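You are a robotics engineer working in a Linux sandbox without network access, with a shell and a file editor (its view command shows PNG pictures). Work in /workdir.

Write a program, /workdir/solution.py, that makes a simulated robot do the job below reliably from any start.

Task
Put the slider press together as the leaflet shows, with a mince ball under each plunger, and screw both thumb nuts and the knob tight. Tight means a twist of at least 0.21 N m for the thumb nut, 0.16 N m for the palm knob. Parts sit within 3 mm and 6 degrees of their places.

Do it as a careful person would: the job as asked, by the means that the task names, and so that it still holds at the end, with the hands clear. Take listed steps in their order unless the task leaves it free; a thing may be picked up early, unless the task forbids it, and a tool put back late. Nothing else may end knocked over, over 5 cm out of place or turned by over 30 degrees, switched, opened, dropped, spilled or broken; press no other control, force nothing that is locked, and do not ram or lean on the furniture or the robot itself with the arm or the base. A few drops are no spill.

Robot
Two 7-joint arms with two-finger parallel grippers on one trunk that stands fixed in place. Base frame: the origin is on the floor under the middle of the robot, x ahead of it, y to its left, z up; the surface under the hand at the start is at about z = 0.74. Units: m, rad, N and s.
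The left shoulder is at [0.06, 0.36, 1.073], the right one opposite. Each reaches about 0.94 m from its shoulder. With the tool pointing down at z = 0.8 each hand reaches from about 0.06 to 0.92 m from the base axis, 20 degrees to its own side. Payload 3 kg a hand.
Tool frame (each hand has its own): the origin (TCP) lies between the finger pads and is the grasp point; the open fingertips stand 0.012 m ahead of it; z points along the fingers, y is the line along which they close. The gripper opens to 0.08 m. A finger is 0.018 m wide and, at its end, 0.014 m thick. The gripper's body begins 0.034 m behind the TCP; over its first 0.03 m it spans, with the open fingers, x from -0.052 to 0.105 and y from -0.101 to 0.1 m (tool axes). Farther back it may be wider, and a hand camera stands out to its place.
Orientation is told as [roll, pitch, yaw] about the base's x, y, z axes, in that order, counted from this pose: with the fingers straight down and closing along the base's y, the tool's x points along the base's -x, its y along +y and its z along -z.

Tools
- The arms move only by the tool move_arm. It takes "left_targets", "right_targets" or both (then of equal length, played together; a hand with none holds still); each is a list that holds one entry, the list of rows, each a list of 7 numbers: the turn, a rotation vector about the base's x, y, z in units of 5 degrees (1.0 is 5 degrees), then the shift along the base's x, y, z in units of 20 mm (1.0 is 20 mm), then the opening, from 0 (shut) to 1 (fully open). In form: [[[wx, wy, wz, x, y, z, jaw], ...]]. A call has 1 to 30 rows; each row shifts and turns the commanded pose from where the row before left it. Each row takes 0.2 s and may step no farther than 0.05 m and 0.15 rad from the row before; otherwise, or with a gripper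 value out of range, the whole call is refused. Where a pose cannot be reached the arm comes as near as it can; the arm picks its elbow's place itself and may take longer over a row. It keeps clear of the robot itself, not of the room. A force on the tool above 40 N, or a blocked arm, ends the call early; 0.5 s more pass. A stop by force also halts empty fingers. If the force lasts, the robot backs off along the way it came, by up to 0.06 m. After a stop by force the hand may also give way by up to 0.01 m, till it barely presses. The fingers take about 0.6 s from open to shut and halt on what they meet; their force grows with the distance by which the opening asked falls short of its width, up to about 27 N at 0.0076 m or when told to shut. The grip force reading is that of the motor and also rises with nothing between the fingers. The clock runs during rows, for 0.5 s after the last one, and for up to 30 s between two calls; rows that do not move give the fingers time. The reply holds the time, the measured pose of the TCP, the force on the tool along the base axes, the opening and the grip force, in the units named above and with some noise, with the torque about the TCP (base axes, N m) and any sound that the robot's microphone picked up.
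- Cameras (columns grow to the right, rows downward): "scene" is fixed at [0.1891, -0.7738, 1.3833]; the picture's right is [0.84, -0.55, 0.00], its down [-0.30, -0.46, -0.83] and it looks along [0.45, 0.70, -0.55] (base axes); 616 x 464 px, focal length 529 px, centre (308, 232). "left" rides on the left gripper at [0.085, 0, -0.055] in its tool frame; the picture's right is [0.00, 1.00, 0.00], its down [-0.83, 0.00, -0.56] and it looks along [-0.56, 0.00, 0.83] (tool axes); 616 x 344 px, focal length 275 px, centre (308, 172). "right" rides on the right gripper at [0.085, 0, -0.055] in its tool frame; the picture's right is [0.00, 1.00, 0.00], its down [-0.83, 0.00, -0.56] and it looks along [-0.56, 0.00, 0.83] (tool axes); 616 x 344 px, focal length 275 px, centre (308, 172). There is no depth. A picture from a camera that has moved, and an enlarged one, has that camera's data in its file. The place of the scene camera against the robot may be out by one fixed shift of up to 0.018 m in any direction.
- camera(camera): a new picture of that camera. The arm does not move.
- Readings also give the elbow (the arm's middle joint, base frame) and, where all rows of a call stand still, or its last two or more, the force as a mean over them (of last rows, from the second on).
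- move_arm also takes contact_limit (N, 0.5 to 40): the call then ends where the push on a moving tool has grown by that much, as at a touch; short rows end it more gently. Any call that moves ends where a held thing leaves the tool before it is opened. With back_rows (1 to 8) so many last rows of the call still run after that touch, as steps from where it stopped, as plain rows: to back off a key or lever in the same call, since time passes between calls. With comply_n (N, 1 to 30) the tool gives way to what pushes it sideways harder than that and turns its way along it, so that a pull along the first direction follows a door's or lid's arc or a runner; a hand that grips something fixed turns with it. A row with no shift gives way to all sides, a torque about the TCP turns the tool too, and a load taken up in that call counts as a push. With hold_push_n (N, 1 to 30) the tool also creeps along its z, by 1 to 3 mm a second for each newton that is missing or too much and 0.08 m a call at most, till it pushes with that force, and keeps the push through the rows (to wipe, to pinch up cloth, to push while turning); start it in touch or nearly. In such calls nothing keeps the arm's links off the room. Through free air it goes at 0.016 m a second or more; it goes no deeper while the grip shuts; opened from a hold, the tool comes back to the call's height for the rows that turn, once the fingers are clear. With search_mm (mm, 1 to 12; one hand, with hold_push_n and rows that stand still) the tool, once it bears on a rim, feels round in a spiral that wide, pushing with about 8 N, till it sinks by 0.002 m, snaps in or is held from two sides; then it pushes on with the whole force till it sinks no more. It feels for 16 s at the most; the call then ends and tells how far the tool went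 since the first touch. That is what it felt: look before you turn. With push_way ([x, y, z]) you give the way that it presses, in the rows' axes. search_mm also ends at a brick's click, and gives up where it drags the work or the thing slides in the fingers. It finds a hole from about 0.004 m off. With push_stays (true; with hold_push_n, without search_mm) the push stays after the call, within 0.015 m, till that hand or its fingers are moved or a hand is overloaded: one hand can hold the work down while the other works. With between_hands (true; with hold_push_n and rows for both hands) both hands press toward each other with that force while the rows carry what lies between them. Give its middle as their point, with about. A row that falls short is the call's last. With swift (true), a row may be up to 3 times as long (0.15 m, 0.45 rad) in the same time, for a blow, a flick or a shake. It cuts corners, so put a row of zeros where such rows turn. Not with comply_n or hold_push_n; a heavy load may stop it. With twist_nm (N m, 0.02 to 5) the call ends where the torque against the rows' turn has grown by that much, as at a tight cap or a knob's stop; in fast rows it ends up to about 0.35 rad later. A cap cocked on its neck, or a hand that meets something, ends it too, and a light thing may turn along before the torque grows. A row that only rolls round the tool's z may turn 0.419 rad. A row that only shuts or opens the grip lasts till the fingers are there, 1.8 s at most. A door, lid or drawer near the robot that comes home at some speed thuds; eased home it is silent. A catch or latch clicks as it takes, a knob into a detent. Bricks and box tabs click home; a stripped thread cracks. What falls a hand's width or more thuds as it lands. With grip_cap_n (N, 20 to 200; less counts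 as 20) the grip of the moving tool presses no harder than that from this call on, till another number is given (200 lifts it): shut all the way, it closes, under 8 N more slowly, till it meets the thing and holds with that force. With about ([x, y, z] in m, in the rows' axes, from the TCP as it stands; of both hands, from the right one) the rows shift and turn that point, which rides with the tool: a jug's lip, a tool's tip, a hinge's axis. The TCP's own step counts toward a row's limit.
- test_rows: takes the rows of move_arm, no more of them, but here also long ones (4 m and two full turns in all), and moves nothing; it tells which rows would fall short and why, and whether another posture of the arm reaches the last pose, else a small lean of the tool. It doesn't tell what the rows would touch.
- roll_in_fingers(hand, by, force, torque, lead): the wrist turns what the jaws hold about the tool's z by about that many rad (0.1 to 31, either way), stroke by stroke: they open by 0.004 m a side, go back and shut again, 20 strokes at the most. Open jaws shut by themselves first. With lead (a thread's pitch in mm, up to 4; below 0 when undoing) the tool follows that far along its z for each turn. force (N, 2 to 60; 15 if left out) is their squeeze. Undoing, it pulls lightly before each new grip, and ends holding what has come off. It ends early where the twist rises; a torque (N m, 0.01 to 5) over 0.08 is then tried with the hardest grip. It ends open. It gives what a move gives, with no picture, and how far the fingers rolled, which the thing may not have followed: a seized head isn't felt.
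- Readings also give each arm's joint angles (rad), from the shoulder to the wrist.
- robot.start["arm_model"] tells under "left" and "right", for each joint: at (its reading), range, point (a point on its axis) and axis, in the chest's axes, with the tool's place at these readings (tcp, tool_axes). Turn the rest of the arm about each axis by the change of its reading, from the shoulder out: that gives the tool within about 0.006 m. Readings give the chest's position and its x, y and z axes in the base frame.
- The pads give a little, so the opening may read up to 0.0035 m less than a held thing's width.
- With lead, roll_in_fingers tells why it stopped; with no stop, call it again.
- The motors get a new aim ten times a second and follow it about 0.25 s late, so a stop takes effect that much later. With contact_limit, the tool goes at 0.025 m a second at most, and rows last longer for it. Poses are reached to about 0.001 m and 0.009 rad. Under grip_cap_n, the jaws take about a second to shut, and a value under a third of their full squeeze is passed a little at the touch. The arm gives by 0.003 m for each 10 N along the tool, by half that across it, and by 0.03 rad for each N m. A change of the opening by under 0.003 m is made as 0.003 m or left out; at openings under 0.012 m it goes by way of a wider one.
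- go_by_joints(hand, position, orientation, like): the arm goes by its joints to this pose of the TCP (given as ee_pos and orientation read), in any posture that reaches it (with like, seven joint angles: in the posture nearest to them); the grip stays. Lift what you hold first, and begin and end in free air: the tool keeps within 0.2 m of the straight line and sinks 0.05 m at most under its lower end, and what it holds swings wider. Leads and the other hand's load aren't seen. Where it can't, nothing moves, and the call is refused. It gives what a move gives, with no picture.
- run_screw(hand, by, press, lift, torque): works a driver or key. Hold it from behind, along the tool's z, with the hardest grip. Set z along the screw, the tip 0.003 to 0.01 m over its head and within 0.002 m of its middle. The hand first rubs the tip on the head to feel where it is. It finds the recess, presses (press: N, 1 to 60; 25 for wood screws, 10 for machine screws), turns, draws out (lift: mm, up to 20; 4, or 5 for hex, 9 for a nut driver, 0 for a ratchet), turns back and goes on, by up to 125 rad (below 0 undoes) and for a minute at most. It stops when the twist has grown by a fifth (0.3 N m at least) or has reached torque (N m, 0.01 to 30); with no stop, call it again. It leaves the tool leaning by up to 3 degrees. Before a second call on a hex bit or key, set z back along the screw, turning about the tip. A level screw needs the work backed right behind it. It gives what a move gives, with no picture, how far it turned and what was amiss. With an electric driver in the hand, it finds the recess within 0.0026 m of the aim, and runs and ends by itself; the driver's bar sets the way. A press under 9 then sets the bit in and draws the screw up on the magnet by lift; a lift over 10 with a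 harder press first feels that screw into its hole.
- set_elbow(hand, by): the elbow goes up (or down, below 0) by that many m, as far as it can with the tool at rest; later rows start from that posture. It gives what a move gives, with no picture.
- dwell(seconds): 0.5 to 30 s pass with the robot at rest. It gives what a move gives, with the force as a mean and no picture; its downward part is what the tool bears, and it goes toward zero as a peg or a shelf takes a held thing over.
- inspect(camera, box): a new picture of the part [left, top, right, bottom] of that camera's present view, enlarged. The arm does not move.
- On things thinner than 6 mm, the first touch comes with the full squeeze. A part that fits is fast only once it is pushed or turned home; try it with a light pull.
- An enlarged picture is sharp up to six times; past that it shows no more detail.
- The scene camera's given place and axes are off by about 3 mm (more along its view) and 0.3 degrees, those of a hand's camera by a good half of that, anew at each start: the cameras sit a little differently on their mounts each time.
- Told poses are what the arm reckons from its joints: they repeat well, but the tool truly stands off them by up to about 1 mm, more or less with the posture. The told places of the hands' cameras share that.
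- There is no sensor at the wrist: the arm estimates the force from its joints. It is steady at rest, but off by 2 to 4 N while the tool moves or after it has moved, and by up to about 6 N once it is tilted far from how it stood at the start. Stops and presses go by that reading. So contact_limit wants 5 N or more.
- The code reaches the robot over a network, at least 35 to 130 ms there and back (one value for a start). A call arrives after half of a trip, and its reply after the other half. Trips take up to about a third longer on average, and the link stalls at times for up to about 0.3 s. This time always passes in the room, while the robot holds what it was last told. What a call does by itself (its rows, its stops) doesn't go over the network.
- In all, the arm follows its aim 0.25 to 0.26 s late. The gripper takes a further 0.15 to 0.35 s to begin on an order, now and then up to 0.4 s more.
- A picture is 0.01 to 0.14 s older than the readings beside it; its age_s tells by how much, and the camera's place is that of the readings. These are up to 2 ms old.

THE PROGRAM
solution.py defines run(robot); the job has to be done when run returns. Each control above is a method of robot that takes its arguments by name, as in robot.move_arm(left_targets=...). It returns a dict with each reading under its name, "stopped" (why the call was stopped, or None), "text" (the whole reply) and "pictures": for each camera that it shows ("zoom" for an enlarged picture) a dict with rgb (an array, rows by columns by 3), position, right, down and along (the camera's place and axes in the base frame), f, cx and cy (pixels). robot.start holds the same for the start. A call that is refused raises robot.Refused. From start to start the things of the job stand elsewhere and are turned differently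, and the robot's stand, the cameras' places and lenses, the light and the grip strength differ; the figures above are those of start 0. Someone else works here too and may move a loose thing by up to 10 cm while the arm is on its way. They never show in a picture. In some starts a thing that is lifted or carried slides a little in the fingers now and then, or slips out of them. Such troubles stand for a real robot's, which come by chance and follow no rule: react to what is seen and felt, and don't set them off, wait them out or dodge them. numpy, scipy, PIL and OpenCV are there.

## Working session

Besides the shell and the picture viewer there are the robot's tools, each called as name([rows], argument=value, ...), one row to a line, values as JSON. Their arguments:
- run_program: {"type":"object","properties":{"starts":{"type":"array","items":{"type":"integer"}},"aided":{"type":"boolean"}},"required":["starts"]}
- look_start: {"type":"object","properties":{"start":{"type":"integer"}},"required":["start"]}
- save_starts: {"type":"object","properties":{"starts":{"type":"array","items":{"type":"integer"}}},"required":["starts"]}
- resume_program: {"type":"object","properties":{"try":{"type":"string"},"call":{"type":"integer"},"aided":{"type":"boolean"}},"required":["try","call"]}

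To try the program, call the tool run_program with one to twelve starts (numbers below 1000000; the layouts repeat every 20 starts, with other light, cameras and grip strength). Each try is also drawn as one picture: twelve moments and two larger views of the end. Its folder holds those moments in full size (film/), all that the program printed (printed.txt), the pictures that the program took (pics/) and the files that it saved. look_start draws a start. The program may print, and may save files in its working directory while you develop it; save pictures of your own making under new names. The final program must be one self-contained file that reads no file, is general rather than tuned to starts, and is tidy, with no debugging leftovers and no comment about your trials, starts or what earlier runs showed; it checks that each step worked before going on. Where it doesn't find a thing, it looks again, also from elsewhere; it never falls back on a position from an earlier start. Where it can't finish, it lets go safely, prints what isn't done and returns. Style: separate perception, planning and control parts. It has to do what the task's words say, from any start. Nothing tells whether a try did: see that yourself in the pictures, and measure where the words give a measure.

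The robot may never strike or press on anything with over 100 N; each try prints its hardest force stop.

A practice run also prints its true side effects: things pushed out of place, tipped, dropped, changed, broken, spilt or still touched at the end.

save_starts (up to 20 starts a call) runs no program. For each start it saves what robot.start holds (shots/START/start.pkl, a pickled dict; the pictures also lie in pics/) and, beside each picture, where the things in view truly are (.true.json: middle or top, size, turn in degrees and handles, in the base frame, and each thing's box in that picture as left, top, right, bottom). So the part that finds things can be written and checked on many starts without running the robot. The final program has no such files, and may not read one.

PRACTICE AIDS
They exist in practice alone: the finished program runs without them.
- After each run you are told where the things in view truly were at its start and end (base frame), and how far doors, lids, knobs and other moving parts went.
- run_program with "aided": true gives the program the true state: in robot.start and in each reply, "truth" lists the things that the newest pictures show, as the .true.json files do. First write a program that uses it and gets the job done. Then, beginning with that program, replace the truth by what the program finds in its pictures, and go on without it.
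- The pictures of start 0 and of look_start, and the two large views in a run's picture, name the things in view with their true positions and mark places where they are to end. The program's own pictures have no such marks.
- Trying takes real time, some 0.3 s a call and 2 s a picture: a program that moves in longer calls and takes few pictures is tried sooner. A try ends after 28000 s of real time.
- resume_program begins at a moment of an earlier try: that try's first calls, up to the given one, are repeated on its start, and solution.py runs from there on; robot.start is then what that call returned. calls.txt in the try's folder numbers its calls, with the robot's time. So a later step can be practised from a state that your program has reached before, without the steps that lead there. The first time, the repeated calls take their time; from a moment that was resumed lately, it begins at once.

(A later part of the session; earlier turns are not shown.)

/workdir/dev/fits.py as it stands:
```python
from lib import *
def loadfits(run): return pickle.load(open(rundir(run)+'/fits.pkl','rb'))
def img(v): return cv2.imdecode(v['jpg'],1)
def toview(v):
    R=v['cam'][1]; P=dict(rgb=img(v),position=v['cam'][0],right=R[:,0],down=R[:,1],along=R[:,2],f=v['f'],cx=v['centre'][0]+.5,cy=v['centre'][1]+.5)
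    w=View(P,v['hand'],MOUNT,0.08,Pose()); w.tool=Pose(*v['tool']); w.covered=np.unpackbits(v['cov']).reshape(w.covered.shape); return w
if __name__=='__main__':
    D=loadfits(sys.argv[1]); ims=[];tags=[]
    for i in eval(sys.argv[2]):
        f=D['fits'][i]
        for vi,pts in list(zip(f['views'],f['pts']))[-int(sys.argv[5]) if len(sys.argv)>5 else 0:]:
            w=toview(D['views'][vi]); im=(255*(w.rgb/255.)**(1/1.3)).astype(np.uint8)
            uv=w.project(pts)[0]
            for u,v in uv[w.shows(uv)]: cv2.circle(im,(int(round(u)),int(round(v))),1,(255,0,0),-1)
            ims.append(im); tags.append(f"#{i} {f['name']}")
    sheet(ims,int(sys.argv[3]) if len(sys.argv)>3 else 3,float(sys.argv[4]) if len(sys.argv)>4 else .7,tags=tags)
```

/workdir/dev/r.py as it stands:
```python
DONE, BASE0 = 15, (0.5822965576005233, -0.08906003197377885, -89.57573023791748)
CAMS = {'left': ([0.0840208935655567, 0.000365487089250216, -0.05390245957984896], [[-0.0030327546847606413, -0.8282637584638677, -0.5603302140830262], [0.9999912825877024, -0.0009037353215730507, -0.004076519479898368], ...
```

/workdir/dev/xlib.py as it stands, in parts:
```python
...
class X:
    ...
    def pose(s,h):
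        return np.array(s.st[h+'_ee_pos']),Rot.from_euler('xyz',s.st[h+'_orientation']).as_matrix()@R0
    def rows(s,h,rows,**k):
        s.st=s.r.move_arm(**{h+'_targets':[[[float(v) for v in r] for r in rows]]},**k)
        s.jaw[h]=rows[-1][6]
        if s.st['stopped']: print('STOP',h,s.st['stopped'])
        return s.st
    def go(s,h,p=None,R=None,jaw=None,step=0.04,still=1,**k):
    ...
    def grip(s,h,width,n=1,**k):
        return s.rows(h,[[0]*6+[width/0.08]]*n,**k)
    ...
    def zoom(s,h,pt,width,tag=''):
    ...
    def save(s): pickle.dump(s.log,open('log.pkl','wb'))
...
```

```bash
cd /workdir; cat dev/xlib.py; cat dev/e7.py; cat dev/resume.py; cat dev/mkr.py; sed -n '436,440p;470,478p;497,503p;620,626p' runs/016_start0/calls.txt | cut -c1-150
```

```text
import numpy as np, pickle, time
from scipy.spatial.transform import Rotation as Rot
R0=np.diag([-1.,1,-1])
def down(yaw=0,pitch=0,roll=0):
    return Rot.from_euler('z',yaw,degrees=True).as_matrix()@Rot.from_euler('y',pitch,degrees=True).as_matrix()@Rot.from_euler('x',roll,degrees=True).as_matrix()@R0
class X:
    def __init__(s,robot):
        s.r=robot; s.st=robot.start; s.jaw={'left':1.,'right':1.}; s.log=[]
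        if 'left_ee_pos' not in s.st: s.st=robot.dwell(seconds=0.5)
        for h in s.jaw:
            s.jaw[h]=1.0 if s.st[h+'_finger_gap']>0.078 else (0.0 if s.st[h+'_grasp_force']>5 else s.st[h+'_finger_gap']/0.08)
    def pose(s,h):
        return np.array(s.st[h+'_ee_pos']),Rot.from_euler('xyz',s.st[h+'_orientation']).as_matrix()@R0
    def rows(s,h,rows,**k):
        s.st=s.r.move_arm(**{h+'_targets':[[[float(v) for v in r] for r in rows]]},**k)
        s.jaw[h]=rows[-1][6]
        if s.st['stopped']: print('STOP',h,s.st['stopped'])
        return s.st
    def go(s,h,p=None,R=None,jaw=None,step=0.04,still=1,**k):
        p0,Ra=s.pose(h)
        p=p0 if p is None else np.array(p,float); R=Ra if R is None else R
        w=Rot.from_matrix(R@Ra.T).as_rotvec(); d=p-p0
        n=int(max(1,np.ceil(np.linalg.norm(d)/step),np.ceil(np.linalg.norm(w)/0.14)))
        j=s.jaw[h] if jaw is None else jaw
        rows=[[*(w/n/np.radians(5)),*(d/n/0.02),j]]*n+[[0]*6+[j]]*still
        for i in range(0,len(rows),30):
            s.rows(h,rows[i:i+30],**k)
            if s.st['stopped']: break
        return s.st
    def grip(s,h,width,n=1,**k):
        return s.rows(h,[[0]*6+[width/0.08]]*n,**k)
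    def show(s,h,tag=''):
        t=s.st; print(tag,h,'t',t['clock'],'p',t[h+'_ee_pos'],'o',t[h+'_orientation'],'F',t.get(h+'_mean force',t[h+'_ft_force']),'T',t[h+'_ft_torque'],'gap',t[h+'_finger_gap'],'gf',t[h+'_grasp_force'])
    def cam(s,h):
        p,R=s.pose(h)
        return p+R@[0.085,0,-0.055],R@np.array([[0,1,0],[-0.8278,0,-0.561],[-0.561,0,0.8278]]).T
    def pic(s,h,tag=''):
        r=s.r.camera(camera=h); P=r['pictures'][h]; s.keep(h,tag,P,r); return P
    def keep(s,h,tag,P,r):
        s.log.append(dict(tag=tag,hand=h,pic=P,truth=r.get('truth'),poses={k:s.pose(k) for k in s.jaw},gap={k:s.st[k+'_finger_gap'] for k in s.jaw}))
    def zoom(s,h,pt,width,tag=''):
        if h=='scene':
            P=s.scene; c=P['position']; A=np.array([P['right'],P['down'],P['along']]).T; f=P['f']; W,H=616,464
        else:
            c,A=s.cam(h); f=275.4; W,H=616,344
        q=A.T@(np.array(pt)-c); u=W/2+f*q[0]/q[2]; v=H/2+f*q[1]/q[2]
        w=min(W,max(W/6,f*width/q[2])); hh=w*H/W
        l=np.clip(u-w/2,0,W-w); t=np.clip(v-hh/2,0,H-hh)
        r=s.r.inspect(camera=h,box=[int(l),int(t),int(l+w),int(t+hh)]); P=r['pictures']['zoom']; s.keep(h,tag,P,r); return P
    def save(s): pickle.dump(s.log,open('log.pkl','wb'))
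    def truth(s,name,near=None):
        T=[t for t in s.r.start['truth'] if t['name']==name]
        if near is not None: T.sort(key=lambda t:np.hypot(t['centre'][0]-near[0],t['centre'][1]-near[1]))
        return T
    def aim(s,h,pt,dist,R,**k):
        """put the camera's axis on pt from dist"""
        along=R@[-0.561,0,0.8278]
        return s.go(h,np.array(pt)-dist*along-R@[0.085,0,-0.055],R,**k)

def tr(x,h):
    r=x.r.camera(camera=h); return [(t['name'].split()[-1],round(t['foot_top_z'][0]*1000-740),round(t['foot_top_z'][1]*1000-740),t['tilt']) for t in r['truth'] if t['name'].split()[-1] in ('bar','bush','plunger','spring') and t['foot_top_z'][1]>0.8]
def run(robot):
    x=X(robot); h='left'; x.jaw[h]=0.0
    x.rows(h,[[0,0,0,0,0,-0.25,0]]*7+[[0]*7]*3)
    for k in range(22):
        x.rows(h,[[0,0,0,0,0,-0.065,0]]+[[0]*7]*3)
        s=x.st; print(k,np.round(np.array(s[h+'_ee_pos'])*1000-[0,0,740],1),s[h+'_ft_force'],tr(x,h) if k%4==3 else '')
        if s[h+'_ft_force'][2]>27: break
    x.zoom(h,np.array(s[h+'_ee_pos'])-[0,0,0.02],0.09,str(k))
    x.grip(h,0.036); x.show(h,'open')
    x.rows(h,[[0,0,0,0,0,0.5,0.45]]*2)
    x.zoom(h,np.array(s[h+'_ee_pos'])-[0,0,0.02],0.09,'end'); print(tr(x,h))
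    x.save()

# ---- dev: resume harness; DONE = number of places filled, BASE0 = (x, y, yaw deg) ----
_job_init = Job.__init__
def _resume_init(self, robot):
    st = robot.dwell(seconds=0.5); pics = {h: robot.camera(camera=h)['pictures'][h] for h in HANDS}
    class R:
        start = {**st, 'pictures': pics, 'arm_model': pickle.load(open('/workdir/shots/0/start.pkl', 'rb'))['arm_model'] if False else ARM_MODEL}
        Refused = robot.Refused
        def __getattr__(s, n): return getattr(robot, n)
    _job_init(self, R())
    self.done += [p for s in self.steps for p in s][:DONE]
    for arm in self.arms:
        arm.correction, arm.calibrated = arm.mount.inverse() @ Pose(*CAMS[arm.hand]), True
        arm.want_opening(arm.gap); arm.move(arm.tool.at_height(max(arm.tool.p[2], 0.98)))
    global survey
    _s0 = survey
    def survey(arms, room, done, variant, known_base=None): return _s0(arms, room, done, variant, known_base or upright(*BASE0[:2], TABLE_Z, BASE0[2] * DEG))
Job.__init__ = _resume_init
ARM_MODEL = {'left': {'at': [0.11292, -0.18675, 0.09058, 2.4288, 0.02164, 0.89919, 0.18937], 'range': [[-2.86234, 2.86234], [-1.72788, 1.72788], [-2.86234, 2.86234], [0.10472, 3.03687], [-2.86234, 2.86234], [-0.57596, 3.12414], [-3.64774, 2.07694]], 'point': [[0.06, 0.36, 0.0], [0.06, 0.36, 0.0], [0.0017, 0.3666, 0.3105], [0.0811, 0.3501, 0.3258], [0.4264, 0.2824, 0.1513], [0.4264, 0.2824, 0.1513], [0.5128, 0.2659, 0.0443]], 'axis': [[0.0, 0.0, -1.0], [0.1127, 0.9936, 0.0], [0.1845, -0.0209, -0.9826], [0.2005, 0.9795, 0.0168], [-0.7688, 0.1467, 0.6225], [0.1873, 0.9823, -0.0002], [0.0004, 0.0001, 1.0]], 'slides': [False, False, False, False, False, False, False], 'tcp': [0.5128, 0.2659, -0.0557], 'tool_axes': [[-1.0, -0.001, 0.0004], [-0.001, 1.0, -0.0001], [-0.0004, -0.0001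, -1.0]]}, 'right': {'at': [0.19652, 0.0857, 0.09285, 2.01324, -0.00908, 1.04336, 0.29374], 'range': [[-2.86234, 2.86234], [-1.72788, 1.72788], [-2.86234, 2.86234], [0.10472, 3.03687], [-2.86234, 2.86234], [-0.57596, 3.12414], [-3.64774, 2.07694]], 'point': [[0.06, -0.36, 0.0], [0.06, -0.36, 0.0], [0.0865, -0.3547, 0.3148], [0.1653, -0.3312, 0.3078], [0.5228, -0.2239, 0.1857], [0.5228, -0.2239, 0.1857], [0.607, -0.1984, 0.0787]], 'axis': [[0.0, 0.0, 1.0], [-0.1953, 0.9807, 0.0], [0.0839, 0.0167, 0.9963], [-0.2851, 0.9585, 0.0079], [0.827, 0.2501, -0.5036], [-0.2895, 0.9572, 0.0], [-0.0003, -0.0001, -1.0]], 'slides': [False, False, False, False, False, False, False], 'tcp': [0.607, -0.1984, -0.0213], 'tool_axes': [[-1.0, 0.0001, 0.0003], [0.0001, 1.0, -0.0001], [-0.0003, -0.0001, -1.0]]}}
# python3 dev/mkr.py RUN:START DONE  -> dev/r.py for the resume harness
from fits import *
D=loadfits(sys.argv[1]); out={}
for v in D['views']+[v for s in D['surveys'] for v in s['views']]:
    out.setdefault(v['hand'],(Pose(*v['tool']),Pose(*v['cam'])))
b=D['surveys'][0]['base']
open('/workdir/dev/r.py','w').write(f"DONE, BASE0 = {sys.argv[2]}, ({b[0][0]}, {b[0][1]}, {Pose(*b).yaw/DEG})\nCAMS = "+repr({h:((t.inverse()@c).p.tolist(),(t.inverse()@c).R.tolist()) for h,(t,c) in out.items()})+"\n")
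436 538.4 s inspect
437 539.5 s dwell
438 539.6 s camera
439 539.8 s camera
440 540.6 s move_arm
470 577.9 s move_arm
471 578.1 s test_rows
472 580.7 s move_arm
473 580.8 s inspect
474 582.0 s move_arm
475 582.1 s inspect
476 582.3 s inspect
477 584.0 s move_arm
478 584.8 s move_arm
497 607.3 s inspect
498 609.0 s move_arm
499 610.0 s move_arm
500 610.9 s move_arm
501 612.7 s move_arm
502 613.9 s move_arm
503 615.2 s move_arm
620 771.4 s inspect
621 772.7 s move_arm
622 772.8 s inspect
623 773.0 s inspect
624 774.6 s move_arm
625 775.4 s move_arm
626 776.3 s move_arm
```

```bash
cd /workdir; cat > dev/e8.py <<'EOF'

def tr(x,h):
    r=x.r.camera(camera=h); return [(t['name'].split()[-1],np.round(np.array(t['centre'])*1000-[0,0,740],1).tolist(),t['tilt'],t['yaw']) for t in r['truth'] if t['name'].split()[-1] in ('bar','bush') and t['foot_top_z'][1]>0.8]
def sh(x,h,tag):
    s=x.st; print(tag,s['clock'],np.round(np.array(s[h+'_ee_pos'])*1000-[0,0,740],1),s[h+'_orientation'],s[h+'_ft_force'],s[h+'_ft_torque'],tr(x,h))
def run(robot):
    x=X(robot); h='left'; x.jaw[h]=0.0
    sh(x,h,'start')
    x.rows(h,[[0,0,0,0,0,-0.25,0]]*10,contact_limit=5); sh(x,h,'touch')
    for k in range(4):
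        x.rows(h,[[0,0,1.5,0,0,0,0]]*3+[[0,0,-1.5,0,0,0,0]]*6+[[0,0,1.5,0,0,0,0]]*3,hold_push_n=4); sh(x,h,'twist')
        if k==0: print(x.st['text'])
    x.grip(h,0.036); sh(x,h,'open')
    x.rows(h,[[0,0,0,0,0,0.5,0.45]]*2)
    x.zoom(h,np.array(x.st[h+'_ee_pos'])-[0,0,0.02],0.09,'end'); sh(x,h,'end')
    x.save()
EOF
cat dev/xlib.py dev/e8.py > solution.py
```

```text
(no output)
```

resume_program(try="016_start0", call=478, aided=true)

```text
start 0: the program ran to its end; ended at 603 s after 16 calls; force stops 0; side effects: none; picture: runs/017_start0/film.png
truly, at the start (base frame, m): press base middle [0.583, -0.089, 0.817], turned -89.0 degrees; lifter disc middle [0.37, -0.113, 0.746], turned -137.0 degrees; mould ring middle [0.701, -0.091, 0.773], turned 113.0 degrees; mince ball middle [0.393, -0.319, 0.76], turned -161.0 degrees; plunger middle [0.638, 0.255, 0.761], turned -70.0 degrees; lifter disc middle [0.408, 0.423, 0.746], turned 173.0 degrees; mould ring middle [0.614, 0.141, 0.773], turned -178.0 degrees; mince ball middle [0.571, -0.452, 0.766], turned -55.0 degrees; plunger middle [0.687, 0.111, 0.761], turned 86.0 degrees; lifter disc middle [0.423, 0.311, 0.746], turned 36.0 degrees; mould ring middle [0.754, 0.254, 0.773], turned -163.0 degrees; mince ball middle [0.708, -0.216, 0.76], turned 104.0 degrees; plunger middle [0.665, 0.379, 0.761], turned -107.0 degrees; press bar middle [0.452, -0.042, 0.753], turned -86.0 degrees; press spring middle [0.759, -0.438, 0.789], turned -14.0 degrees; guide bush middle [0.47, -0.262, 0.75], turned -72.0 degrees
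truly, at the end (base frame, m): press base middle [0.583, -0.089, 0.817], turned -89.0 degrees; mould ring middle [0.584, -0.168, 0.791], turned 151.0 degrees; plunger middle [0.583, -0.09, 0.831], turned -107.0 degrees; mould ring middle [0.582, -0.008, 0.791], turned 175.0 degrees; plunger middle [0.584, -0.168, 0.831], turned 95.0 degrees; mould ring middle [0.583, -0.089, 0.791], turned 168.0 degrees; plunger middle [0.582, -0.009, 0.831], turned -166.0 degrees; press bar middle [0.581, -0.089, 0.869], turned -90.0 degrees; press spring middle [0.582, 0.048, 0.807], turned 30.0 degrees; guide bush middle [0.47, -0.262, 0.75], turned -72.0 degrees; press spring middle [0.585, -0.224, 0.807], turned -177.0 degrees; guide bush middle [0.581, 0.046, 0.869], turned -14.0 degrees; thumb nut middle [0.378, 0.028, 0.748], turned 57.0 degrees; thumb nut middle [0.371, 0.095, 0.748], turned 147.0 degrees; palm knob middle [0.415, -0.236, 0.761], turned 67.0 degrees; leaflet middle [0.873, -0.163, 0.873], turned -90.0 degrees
start 584.8 [581.1  46.7 188.7] [0.012, 0.0, -0.508] [0.1, -1.2, -0.9] [0.26, 0.0, -0.26] [('bar', [583.0, -88.0, 129.0], 0, -89.0), ('bush', [581.0, 46.0, 174.0], 1, -39.0)]
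STOP left stopped in row 10 (left hand): the force on the tool changed by as much as was asked; the commanded pose now lies on the row's line, as far along as the tool got
touch 587.5 [581.5  46.4 151. ] [0.012, 0.0, -0.508] [1.0, -2.7, -2.9] [0.28, -0.14, -0.14] [('bar', [582.0, -88.0, 129.0], 0, -89.0), ('bush', [581.0, 46.0, 137.0], 3, -42.0)]
twist 590.8 [581.2  46.5 144.3] [0.009, -0.009, -0.513] [0.1, 0.4, 2.7] [0.03, 0.01, -0.36] [('bar', [583.0, -88.0, 129.0], 0, -89.0), ('bush', [581.0, 46.0, 130.0], 2, -44.0)]
clock: 590.8
left_ee_pos: [0.5812, 0.0465, 0.8843]
left_orientation: [0.009, -0.009, -0.513]
left_ft_force: [0.1, 0.4, 2.7]
left_ft_torque: [0.03, 0.01, -0.36]
left_finger_gap: 0.0266
left_grasp_force: 27.1
left_joint angles: [0.326, 0.435, 0.223, 2.002, -0.155, 0.712, 0.134]
left_elbow: [0.2491, 0.277, 1.326]
right_ee_pos: [0.3789, -0.5005, 1.1002]
right_orientation: [-0.005, 0.002, -0.002]
right_ft_force: [0.7, 1.4, 0.5]
right_ft_torque: [0.05, 0.23, 0.01]
right_finger_gap: 0.0797
right_grasp_force: 0.1
right_joint angles: [-0.199, -0.665, -0.187, 2.604, -0.129, 1.196, -0.297]
right_elbow: [-0.0711, -0.349, 1.3718]
left joints allow a turn about the tool's z of: [4.189, -2.618]
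chest position: [-0.0002, 0.0002, 1.0731]
chest axes: [[1.0, 0.0, 0.0001], [0.0, 1.0, 0.0], [-0.0001, 0.0, 1.0]]
twist 594.0 [581.2  46.2 142.3] [0.005, -0.009, -0.515] [1.2, -1.6, 2.4] [0.38, -0.12, -0.5] [('bar', [581.0, -89.0, 129.0], 0, -90.0), ('bush', [581.0, 46.0, 128.0], 0, -45.0)]
twist 597.1 [581.5  46.3 142.1] [0.007, -0.007, -0.513] [2.0, -0.2, 2.5] [0.16, 0.04, -0.03] [('bar', [581.0, -89.0, 129.0], 0, -90.0), ('bush', [581.0, 46.0, 129.0], 1, -25.0)]
twist 600.3 [580.8  46.6 142.1] [0.005, -0.003, -0.517] [0.8, 0.1, 2.4] [0.0, 0.03, -0.3] [('bar', [582.0, -89.0, 129.0], 0, -90.0), ('bush', [581.0, 46.0, 128.0], 0, -14.0)]
open 601.6 [581.1  47.4 142.2] [0.008, -0.005, -0.513] [0.8, 1.7, 2.0] [-0.25, 0.04, -0.04] [('bar', [581.0, -89.0, 129.0], 0, -90.0), ('bush', [581.0, 46.0, 128.0], 0, -14.0)]
end 602.8 [580.6  46.2 161. ] [0.01, -0.005, -0.511] [0.3, -1.2, -1.1] [0.01, -0.15, -0.14] [('bar', [581.0, -89.0, 129.0], 0, -90.0), ('bush', [581.0, 46.0, 129.0], 0, -14.0)]
```

```bash
cd /workdir; cat > dev/e9.py <<'EOF'

def sh(x,h,tag):
    s=x.st; print(tag,s['clock'],np.round(np.array(s[h+'_ee_pos'])*1000-[0,0,740],1),s[h+'_ft_force'],s[h+'_finger_gap'])
def run(robot):
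    x=X(robot); h='right'; x.jaw[h]=0.0
    p0,R0_=x.pose(h); sh(x,h,'start')
    p0=np.array([0.5829,-0.2236,0.918])
    for mode in ('twist','search'):
      for off in [(0.7,0.4),(-1,0.5),(0,-1.5),(2,0),(-1.5,-1.5)]:
        x.go(h,p0+[off[0]/1000,off[1]/1000,0.006],R0_,step=0.01)
        x.go(h,p0+[off[0]/1000,off[1]/1000,-0.003],R0_,step=0.005,still=0)
        x.rows(h,[[0,0,0,0,0,-0.15,0]]*3,contact_limit=5); sh(x,h,'%s %s touch'%(mode,off))
        if mode=='twist':
            x.rows(h,[[0,0,1.5,0,0,0,0]]*3+[[0,0,-1.5,0,0,0,0]]*3+[[0,0,1.5,0,0,0,0]]*3,hold_push_n=4,comply_n=1)
        else:
            x.rows(h,[[0]*7]*3,hold_push_n=5,search_mm=3)
            print('   ',[l for l in x.st['text'].split('\n') if not l.startswith(('left','right','chest','clock'))])
        sh(x,h,'   after')
        x.rows(h,[[0,0,0,0,0,0.2,0]]*4,contact_limit=8)
    x.zoom(h,np.array(x.st[h+'_ee_pos'])-[0,0,0.02],0.09,'end'); sh(x,h,'end')
    x.save()
EOF
cat dev/xlib.py dev/e9.py > solution.py
```

```text
(no output)
```

resume_program(try="016_start0", call=849, aided=true)

```text
start 0: the program ran to its end; ended at 1295 s after 51 calls; force stops 0; side effects: sp nut0 is still touched; picture: runs/018_start0/film.png
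truly, at the start (base frame, m): press base middle [0.583, -0.089, 0.817], turned -89.0 degrees; lifter disc middle [0.37, -0.113, 0.746], turned -137.0 degrees; mould ring middle [0.701, -0.091, 0.773], turned 113.0 degrees; mince ball middle [0.393, -0.319, 0.76], turned -161.0 degrees; plunger middle [0.638, 0.255, 0.761], turned -70.0 degrees; lifter disc middle [0.408, 0.423, 0.746], turned 173.0 degrees; mould ring middle [0.614, 0.141, 0.773], turned -178.0 degrees; mince ball middle [0.571, -0.452, 0.766], turned -55.0 degrees; plunger middle [0.687, 0.111, 0.761], turned 86.0 degrees; lifter disc middle [0.423, 0.311, 0.746], turned 36.0 degrees; mould ring middle [0.754, 0.254, 0.773], turned -163.0 degrees; mince ball middle [0.708, -0.216, 0.76], turned 104.0 degrees; plunger middle [0.665, 0.379, 0.761], turned -107.0 degrees; press bar middle [0.452, -0.042, 0.753], turned -86.0 degrees; press spring middle [0.759, -0.438, 0.789], turned -14.0 degrees; guide bush middle [0.47, -0.262, 0.75], turned -72.0 degrees
truly, at the end (base frame, m): press base middle [0.58, -0.089, 0.817], turned -90.0 degrees; mould ring middle [0.581, -0.169, 0.791], turned 151.0 degrees; plunger middle [0.581, -0.091, 0.831], turned -108.0 degrees; mould ring middle [0.581, -0.009, 0.791], turned 175.0 degrees; plunger middle [0.581, -0.169, 0.831], turned 94.0 degrees; mould ring middle [0.581, -0.09, 0.791], turned 168.0 degrees; plunger middle [0.581, -0.01, 0.831], turned -167.0 degrees; press bar middle [0.581, -0.089, 0.869], turned -90.0 degrees; press spring middle [0.58, 0.048, 0.807], turned 30.0 degrees; guide bush middle [0.581, -0.224, 0.868], turned -72.0 degrees; press spring middle [0.582, -0.224, 0.807], turned -178.0 degrees; guide bush middle [0.58, 0.045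, 0.868], turned -61.0 degrees; thumb nut middle [0.58, -0.225, 0.895], turned 0.0 degrees; thumb nut middle [0.58, 0.046, 0.887], turned 84.0 degrees; palm knob middle [0.415, -0.236, 0.761], turned 67.0 degrees; peg holder middle [0.651, -0.385, 0.758], turned -80.0 degrees
e on the tool changed by as much as was asked; the commanded pose now lies on the row's line, as far along as the tool got
search (0, -1.5) touch 1272.4 [ 582.9 -225.4  172.1] [1.3, -0.3, 1.0] 0.0304
STOP right stopped in row 3 (right hand): it sank and bears again, or is held from two sides; the commanded pose is now the measured one
    ['the right tool went since the first touch: [-0.0016, 0.0013, -0.0085]', 'stopped in row 3 (right hand): it sank and bears again, or is held from two sides; the commanded pose is now the measured one']
   after 1276.2 [ 581.4 -224.2  163.6] [1.4, 0.3, 0.9] 0.0304
STOP right stopped in row 2 (right hand): the force on the tool changed by as much as was asked; the commanded pose now lies on the row's line, as far along as the tool got
STOP right stopped in row 3 (right hand): the force on the tool changed by as much as was asked; the commanded pose now lies on the row's line, as far along as the tool got
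search (2, 0) touch 1281.0 [ 585.  -223.5  172.1] [0.7, -1.1, -0.3] 0.0304
STOP right stopped in row 3 (right hand): it sank and bears again, or is held from two sides; the commanded pose is now the measured one
    ['the right tool went since the first touch: [-0.0038, -0.0005, -0.0086]', 'stopped in row 3 (right hand): it sank and bears again, or is held from two sides; the commanded pose is now the measured one']
   after 1285.7 [ 581.1 -224.   163.7] [1.8, -0.4, 0.8] 0.0304
STOP right stopped in row 3 (right hand): the force on the tool changed by as much as was asked; the commanded pose now lies on the row's line, as far along as the tool got
STOP right stopped in row 3 (right hand): the force on the tool changed by as much as was asked; the commanded pose now lies on the row's line, as far along as the tool got
search (-1.5, -1.5) touch 1290.6 [ 581.1 -225.   171. ] [1.1, -0.5, 1.1] 0.0304
STOP right stopped in row 3 (right hand): it sank and bears again, or is held from two sides; the commanded pose is now the measured one
    ['the right tool went since the first touch: [-0.0009, 0.0003, -0.0072]', 'stopped in row 3 (right hand): it sank and bears again, or is held from two sides; the commanded pose is now the measured one']
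   after 1293.7 [ 580.4 -224.5  163.6] [2.0, -0.3, 0.3] 0.0304
STOP right stopped in row 3 (right hand): the force on the tool changed by as much as was asked; the commanded pose now lies on the row's line, as far along as the tool got
end 1294.8 [ 580.6 -224.4  163.9] [-0.2, 0.6, -0.3] 0.0304
```

```bash
cd /workdir; grep -v "^STOP\|^    \[" runs/018_start0/printed.txt | cut -c1-120
```

```text
start 1196.4 [ 583.8 -223.6  176.6] [-0.2, 0.3, 0.5] 0.0314
twist (0.7, 0.4) touch 1199.7 [ 583.3 -223.7  169.9] [-0.3, 2.6, 0.7] 0.0314
   after 1202.2 [ 582.8 -224.5  162.9] [0.5, 3.6, 0.8] 0.0314
twist (-1, 0.5) touch 1207.0 [ 581.9 -223.2  165.8] [0.2, 2.6, 0.5] 0.0314
   after 1209.5 [ 582.2 -224.2  163.4] [-0.1, 0.4, 5.8] 0.0314
twist (0, -1.5) touch 1214.5 [ 582.8 -225.2  171.7] [0.7, 0.0, -1.1] 0.0314
   after 1216.9 [ 582.8 -223.8  163.6] [-0.9, 1.6, 5.0] 0.0307
twist (2, 0) touch 1221.8 [ 585.1 -224.   171.9] [1.0, -0.2, 0.1] 0.0307
   after 1224.2 [ 583.5 -223.1  165.9] [-0.6, 0.6, 0.5] 0.0307
twist (-1.5, -1.5) touch 1229.4 [ 581.2 -224.9  172.4] [0.1, 0.2, -0.9] 0.0307
   after 1231.8 [ 582.8 -223.5  165.6] [0.4, 1.3, 0.3] 0.0304
search (0.7, 0.4) touch 1236.9 [ 583.3 -224.   166. ] [0.7, 3.2, -1.2] 0.0304
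   after 1254.3 [ 583.  -223.7  163.6] [0.6, 0.0, 5.4] 0.0304
search (-1, 0.5) touch 1259.7 [ 581.7 -223.5  165.2] [-0.3, 0.3, 1.6] 0.0304
   after 1267.6 [ 582.1 -223.4  163.7] [-1.7, -0.4, 0.3] 0.0304
search (0, -1.5) touch 1272.4 [ 582.9 -225.4  172.1] [1.3, -0.3, 1.0] 0.0304
   after 1276.2 [ 581.4 -224.2  163.6] [1.4, 0.3, 0.9] 0.0304
search (2, 0) touch 1281.0 [ 585.  -223.5  172.1] [0.7, -1.1, -0.3] 0.0304
   after 1285.7 [ 581.1 -224.   163.7] [1.8, -0.4, 0.8] 0.0304
search (-1.5, -1.5) touch 1290.6 [ 581.1 -225.   171. ] [1.1, -0.5, 1.1] 0.0304
   after 1293.7 [ 580.4 -224.5  163.6] [2.0, -0.3, 0.3] 0.0304
end 1294.8 [ 580.6 -224.4  163.9] [-0.2, 0.6, -0.3] 0.0304
```

```bash
cd /workdir; cat src/60_planning.py; sed -n 75,218p src/62_choosing.py
```

```text
# ======================================================================================
# Planning: how a hand can stand, and the way from pose to pose
# ======================================================================================

TOOL_DOWN = np.diag([-1.0, 1.0, -1.0])
FULL_OPENING = 0.08
AMPLE_ROOM = 0.015


def tool_axes(yaw, lean=0.0):
    """Fingers down, turned by yaw; a lean above 0 lifts the camera's side of the hand."""
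    return turn(yaw * UP) @ turn([0, lean, 0]) @ TOOL_DOWN


def tool_yaw(tool):
    return np.arctan2(-tool.R[0, 1], tool.R[1, 1])


def lean_of(tool):
    return np.pi - tool.tilt


def hand_boxes(gap):
    """The hand as boxes (low corner, high corner) in the tool's frame."""
    g = gap / 2 / MM
    fingers = [[(-9, g, -8), (9, g + 14, 12)], [(-10, g, -17), (10, g + 21, -8)], [(-11, g, -36), (11, g + 27, -17)]]
    fingers += [[(a[0], -b[1], a[2]), (b[0], -a[1], b[2])] for a, b in fingers]
    return MM * np.array(fingers + [[(-31, -102, -105), (31, 102, -34)], [(-52, -18, -82), (-28, 18, -43)],
                                    [(28, -8, -80), (80, 8, -48)], [(69, -24, -85), (113, 24, -45)],
                                    [(-32, -32, -165), (32, 90, -108)]])


def outside_boxes(points, boxes):
    """How far each point lies outside each box, along each axis."""
    return np.maximum(boxes[:, 0] - points[:, None], points[:, None] - boxes[:, 1])


def outside_wrist(points):
    """The same for the round link behind the hand."""
    beside = np.hypot(points[:, 0], points[:, 1]) - 0.045
    return np.stack([beside, np.minimum(beside, 0), np.abs(points[:, 2] + 0.1365) - 0.0285], 1)[:, None]


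def least_distance(outside):
    """Below 0 where a point lies inside."""
    return float(np.min(np.linalg.norm(np.maximum(outside, 0), axis=2) + np.minimum(outside.max(2), 0), initial=1.0))


class Reach:
    """What an arm's lengths, its last joint and the other arm at rest allow."""
    WRIST_BACK, WRIST_ASIDE, LONGEST, SHORTEST = 0.2104, 0.088, 0.712, 0.212
    RESTS = {1: np.array([0.42, 0.38, 1.10]), -1: np.array([0.38, -0.50, 1.10])}

    def __init__(self, hand):
        self.hand, self.side = hand, 1 if hand == "left" else -1
        self.shoulder = np.array([0.06, 0.36 * self.side, 1.073])
        self.rest = Pose(self.RESTS[self.side], tool_axes(0))
        self.failed = []

    def wrist(self, tool):
        back = tool.p - self.WRIST_BACK * tool.axis
        way = self.shoulder - back
        return back + self.WRIST_ASIDE * unit(way - tool.axis * (way @ tool.axis))

    def bearing(self, point):
        return np.arctan2(*(point - self.shoulder)[1::-1])

    def twist(self, tool):
        """The tool's yaw from the arm's own plane, counted up towards the nearer joint stop."""
        return wrap(self.side * (tool_yaw(tool) - self.bearing(tool.p)) + 45 * DEG) - 45 * DEG

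    def slack(self, tool):
        """Above 0 where the pose is in reach, in m of the arm's stretch."""
        stretch = np.linalg.norm(self.wrist(tool) - self.shoulder)
        twist = self.twist(tool)
        apart = np.linalg.norm((tool.p - self.RESTS[-self.side])[:2]) - 0.27
        return min(self.LONGEST - stretch, stretch - self.SHORTEST, 100 * DEG - twist, twist + 192 * DEG, apart)

    def within(self, tool):
        """The pose, drawn towards the arm's rest as far as it must be to lie well in reach."""
        way = self.rest.at_height(tool.p[2]).p - tool.p
        return next((tool.shifted(share * way) for share in np.arange(0, 1, 0.04)
                     if self.slack(tool.shifted(share * way)) > 0.01), tool)

    def has_failed_near(self, tool):
        return any(distance(tool, pose.at_height(tool.p[2])) < 0.05 for pose in self.failed)


class Obstacles:
    """Everything that a hand and its load have to keep clear of; hands cannot get under the bar."""

    def __init__(self, scene):
        self.room = room = scene.room
        clouds = [thing.cloud() for thing in scene.things()]
        clouds += [thing.cloud()[::3] - depth * UP for thing in scene.fitted() if thing.kind is BAR
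                   for depth in np.arange(0.012, BAR_FOOT, 0.012)]
        if room.leaflet is not None:
            up, along = np.meshgrid(np.linspace(0, 1, 22), np.linspace(-0.5, 0.5, 30))
            board = np.stack([LEAFLET_BACK * up, LEAFLET_WIDTH * along, LEAFLET_HEIGHT * up], -1)
            clouds.append(room.leaflet.apply(board.reshape(-1, 3) - [0.004, 0, 0]))
        self.points = np.vstack(clouds)

    def near(self, point, radius):
        return self.points[np.sum((self.points[:, :2] - point[:2]) ** 2, 1) < radius ** 2]

    def hand_clearance(self, reach, tool, gap, ahead=1.0):
        """The least room round the hand; room ahead of it counts so many times over."""
        boxes = hand_boxes(gap)
        local = tool.local(self.near(tool.p, 0.25))
        local = local[(local[:, 2] < 0.05) & (np.abs(local[:, :2]).max(1) < 0.15)]
        corners = tool.apply(np.vstack([box_corners(box) for box in boxes]))
        x, y, z = self.room.table.local(corners).T
        walls = min(self.room.half[0] - x.max(), self.room.half[1] - y.max(), self.room.half[1] + y.min()) + 0.02
        outside = np.hstack([outside_boxes(local, boxes), outside_wrist(local)]) * [1, 1, ahead]
        return min(least_distance(outside), walls, ahead * z.min(), self._forearm_clearance(reach, tool))

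    def _forearm_clearance(self, reach, tool):
        wrist = reach.wrist(tool)
        spine = np.vstack([tool.p - reach.WRIST_BACK * tool.axis, np.linspace(wrist, reach.shoulder + 0.2 * UP, 8)[:4]])
        high = self.points[self.points[:, 2] > spine[:, 2].min() - 0.12]
        return np.linalg.norm(high[:, None] - spine, axis=2).min(initial=1.0) - 0.07

    def load_clearance(self, thing):
        cloud = thing.kind.body.cloud
        local = thing.pose.local(self.near(thing.pose.p, np.abs(cloud).max() + 0.06))
        return least_distance(outside_boxes(local, np.array([[np.minimum(cloud.min(0), 0), cloud.max(0)]])))


def best_stance(reach, obstacles, tools, gap):
    """Of the tool's poses, the one with the most room round it and the easiest for the arm.

    Returns the pose and its merit, or None and 0 where none will do.
    """
    easy = []
    for tool in tools:
        slack = min(reach.slack(tool.raised(rise)) for rise in (0, 0.1))
        if slack > 0 and lean_of(tool) < 52 * DEG and not reach.has_failed_near(tool):
            strain = 0.1 * abs(reach.twist(tool)) + 0.4 * lean_of(tool) + 0.3 * max(0, 1 - slack / 0.03)
            easy.append((max(1 - strain, 0.1), tool))
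    best, best_merit = None, 0.0
    for ease, tool in sorted(easy, key=lambda entry: -entry[0]):
        if ease * AMPLE_ROOM <= best_merit:
            break
        merit = ease * min(obstacles.hand_clearance(reach, tool, gap, ahead=4), AMPLE_ROOM)
        if merit > best_merit:
            best, best_merit = tool, merit
    return best, best_merit


def between(reach, a, b, step):
    """Poses from a to b, the wrist turning the way that its joint allows."""
    sweep = reach.side * (reach.twist(b) - reach.twist(a)) + wrap(reach.bearing(b.p) - reach.bearing(a.p))
    tilt = rotvec_of(turn(-sweep * UP) @ b.R @ a.R.T)
    angle = abs(sweep) + np.linalg.norm(tilt)
    count = int(max(np.linalg.norm(b.p - a.p) / step, angle / (3.5 * step))) + 1
    return [Pose(a.p + s * (b.p - a.p), turn(s * sweep * UP) @ turn(s * tilt) @ a.R)
            for s in np.arange(1, count + 1) / count]


def route(reach, obstacles, start, goal, gap, load=None):
    """Corners of a way up, across and down: the lowest that keeps clear, else the clearest."""

    def room_along(corners):
        room = 1.0
        for a, b in zip(corners[1:-2], corners[2:-1]):
            for tool in between(reach, a, b, 0.02):
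                room = min(room, obstacles.hand_clearance(reach, tool, gap), 0.02 + 3 * reach.slack(tool))
                if load is not None:
                    room = min(room, obstacles.load_clearance(load.carried(tool)))
                if room < best_room:
                    return room
        return room

    heights = np.arange(min(start.p[2], goal.p[2], TABLE_Z + 0.3), TABLE_Z + 0.44, 0.025)
    halfway = between(reach, start, goal, 0.02)
    halfway = halfway[len(halfway) // 2]
    best, best_room = None, -np.inf
    for height, aside in sorted(((h, a) for h in heights for a in (0, -0.08, -0.16, 0.08)),
                                key=lambda way: way[0] + 1.5 * abs(way[1])):
        across = [start] + [halfway.shifted([aside, 0, 0])] * (aside != 0) + [goal]
        corners = [start] + [pose.at_height(max(pose.p[2], height)) for pose in across] + [goal]
        room = room_along(corners)
        if room > best_room + 1e-3:
            best, best_room = corners, room
        if best_room > 0.012:
            break
    return best[1:]


def either_side(tool, by):
    return [tool.shifted(side * by * tool.R[:, 1]) for side in (1, -1)]
    for yaw in np.arange(0, 180, 30) * DEG if pose.tilt > 45 * DEG else ():
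        axes = shortest_turn(pose.axis, unit(pose.axis * [1, 1, 0])) @ pose.R
        for flip in (0, np.pi):
            lying = Pose([*xy, TABLE_Z + kind.width / 2], turn((yaw + flip) * UP) @ axes)
            yield lying @ Pose(-kind.height / 2 * UP)


@dataclass
class Way:
    """How a hand takes a thing: the thing's pose, the tool's, and how good that is."""
    reach: Reach
    thing: Thing
    pose: Pose
    grasp: Pose
    merit: float

    @property
    def grip(self):
        return self.grasp.inverse() @ self.pose


class Planner:
    GOOD = 0.007

    def __init__(self, scene, reaches):
        self.scene, self.reaches = scene, reaches
        self._ways, self._obstacles = {}, {}

    def supposing(self, **changes):
        return Planner(replace(self.scene, **changes), self.reaches)

    def obstacles(self, without=None):
        if without not in self._obstacles:
            self._obstacles[without] = Obstacles(self.scene.without(without))
        return self._obstacles[without]

    def ways_to_take(self, thing):
        """Each hand's ways, from the plainest hold up to the first good one."""
        if thing not in self._ways:
            ways = self._ways[thing] = []
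            for reach in self.reaches:
                for pose, tools in holds(thing):
                    grasp, merit = best_stance(reach, self.obstacles(thing), tools, opening_to_take(thing.kind))
                    if merit > 0.0015:
                        ways.append(Way(reach, thing, pose, grasp, merit))
                    if merit > self.GOOD and pose.tilt < 45 * DEG:
                        break
        return self._ways[thing]

    def stance(self, reach, kind, grip, pose, without=None):
        """The best pose of the tool that holds a part in this pose, whatever the part's spin."""
        tools = [pose @ upright(0, 0, 0, spin) @ grip.inverse() for spin in spins_of(kind)]
        return best_stance(reach, self.obstacles(without), tools, opening_to_leave(kind))

    def direct_way(self, thing, place):
        """The best way to take the thing straight to the place, or None."""
        best = None
        for way in self.ways_to_take(thing):
            end = place.pose(self.scene.base, place.release_height(way.grip))
            tool, room = self.stance(way.reach, place.kind, way.grip, end, thing)
            if tool is not None:
                across = sum(max(0, -way.reach.side * pose.p[1]) for pose in (way.grasp, tool))
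                merit = min(way.merit, 0.010) + 2 * min(room, 0.005) - 0.01 * across - 0.012 * lean_of(tool)
                if best is None or merit > best.merit:
                    best = replace(way, merit=merit)
        return best

    def next_fitting(self, places):
        """Shares the step's loose parts out among its places. Returns a way and its place."""
        things = [thing for thing in self.scene.loose if thing.kind is places[0].kind][:len(places)]
        ways = {(thing, place): self.direct_way(thing, place) for thing in things for place in places}
        pairs = max((list(zip(things, order)) for order in permutations(places, len(things))),
                    key=lambda pairs: sum(ways[pair].merit + 1 for pair in pairs if ways[pair]))
        for pair in sorted(pairs, key=lambda pair: places.index(pair[1])):
            if ways[pair]:
                return ways[pair], pair[1]
        return None

    def free_poses(self, thing):
        """The thing as it could be left on the open table, at spots spread from near to far."""
        grid = np.stack(np.meshgrid(np.arange(0.27, 0.8, 0.02), np.arange(-0.55, 0.5, 0.02)), -1).reshape(-1, 2)
        obstacles, used = self.obstacles(thing), [(9, 9)]
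        for xy in grid[np.argsort(np.linalg.norm(grid - thing.middle[:2], axis=1))]:
            if np.linalg.norm(xy - used, axis=1).min() < 0.05 or len(obstacles.near(xy, 0.025)):
                continue
            for there in (Thing(thing.kind, pose) for pose in rest_poses(thing, xy)):
                if obstacles.load_clearance(there) > 0.018 and self.scene.room.is_open(there.cloud()[:, :2], 0.03).all():
                    used.append(xy)
                    yield there

    def spot_for(self, reach, load, tool):
        """The nearest pose on the table in which the hand can leave what it holds, or None."""
        return next((there.pose for there in self.free_poses(load.carried(tool))
                     if self.stance(reach, load.kind, load.grip, there.pose)[1] > 0.004), None)

    def parking(self, thing, serves):
        """A way to take the thing, and a pose on the table for it that serves; or None.

        serves is asked with the planner and the thing as they would be then.
        """
        ways = sorted(self.ways_to_take(thing), key=lambda way: 0.012 * lean_of(way.grasp) - way.merit)
        for there in self.free_poses(thing) if ways else ():
            way = next((way for way in ways
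                        if self.stance(way.reach, thing.kind, way.grip, there.pose, thing)[1] > 0.004), None)
            if way and serves(self.supposing(loose=self.scene.without(thing).loose + [there]), there):
                return way, there.pose
        return None

    def making_way(self, things, serves, spots=()):
        """A parking move of one of the things that serves, else of what stands near it or the spots."""
        for thing in things:
            if move := self.parking(thing, serves):
                return move
        for thing in things:
            helps = serves if self.ways_to_take(thing) else Planner.ways_to_take
            for other in self.scene.without(thing).loose:
                near = np.linalg.norm(other.middle - [thing.middle, *spots], axis=1).min() < 0.2
                if near and helps(self.supposing(loose=self.scene.without(other).loose), thing):
                    if move := self.parking(other, lambda planner, _: helps(planner, thing)):
                        return move
        return None

    def next_detour(self, places):
        """Where no part can go straight to a place: moves the part, or what is in its way."""
        def goes_well(planner, thing):
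            return any(way and way.merit > 0.005 for way in (planner.direct_way(thing, place) for place in places))

        things = [thing for thing in self.scene.loose if thing.kind is places[0].kind]
        return self.making_way(things, goes_well, [place.pose(self.scene.base).p for place in places])

    def next_rescue(self, steps):
        """Moves a part of a later step that the first of these steps would shut in."""
        def merit(steps_done, thing):
            built = self.scene.done + [place for step in steps_done for place in step]
            ways = self.supposing(loose=[thing], done=built).ways_to_take(thing)
            return max((way.merit - 0.012 * lean_of(way.grasp) for way in ways), default=-1)

        for index, step in enumerate(steps[1:], 1):
            things = [thing for thing in self.scene.loose
                      if thing.kind is step[0].kind and np.linalg.norm(thing.middle - self.scene.base.p) < 0.3
                      and merit(steps[:1], thing) < min(0.004, merit([], thing) - 0.001)]
            if move := self.making_way(things, lambda _, thing: merit(steps[:index], thing) > self.GOOD):
                return move
        return None
```

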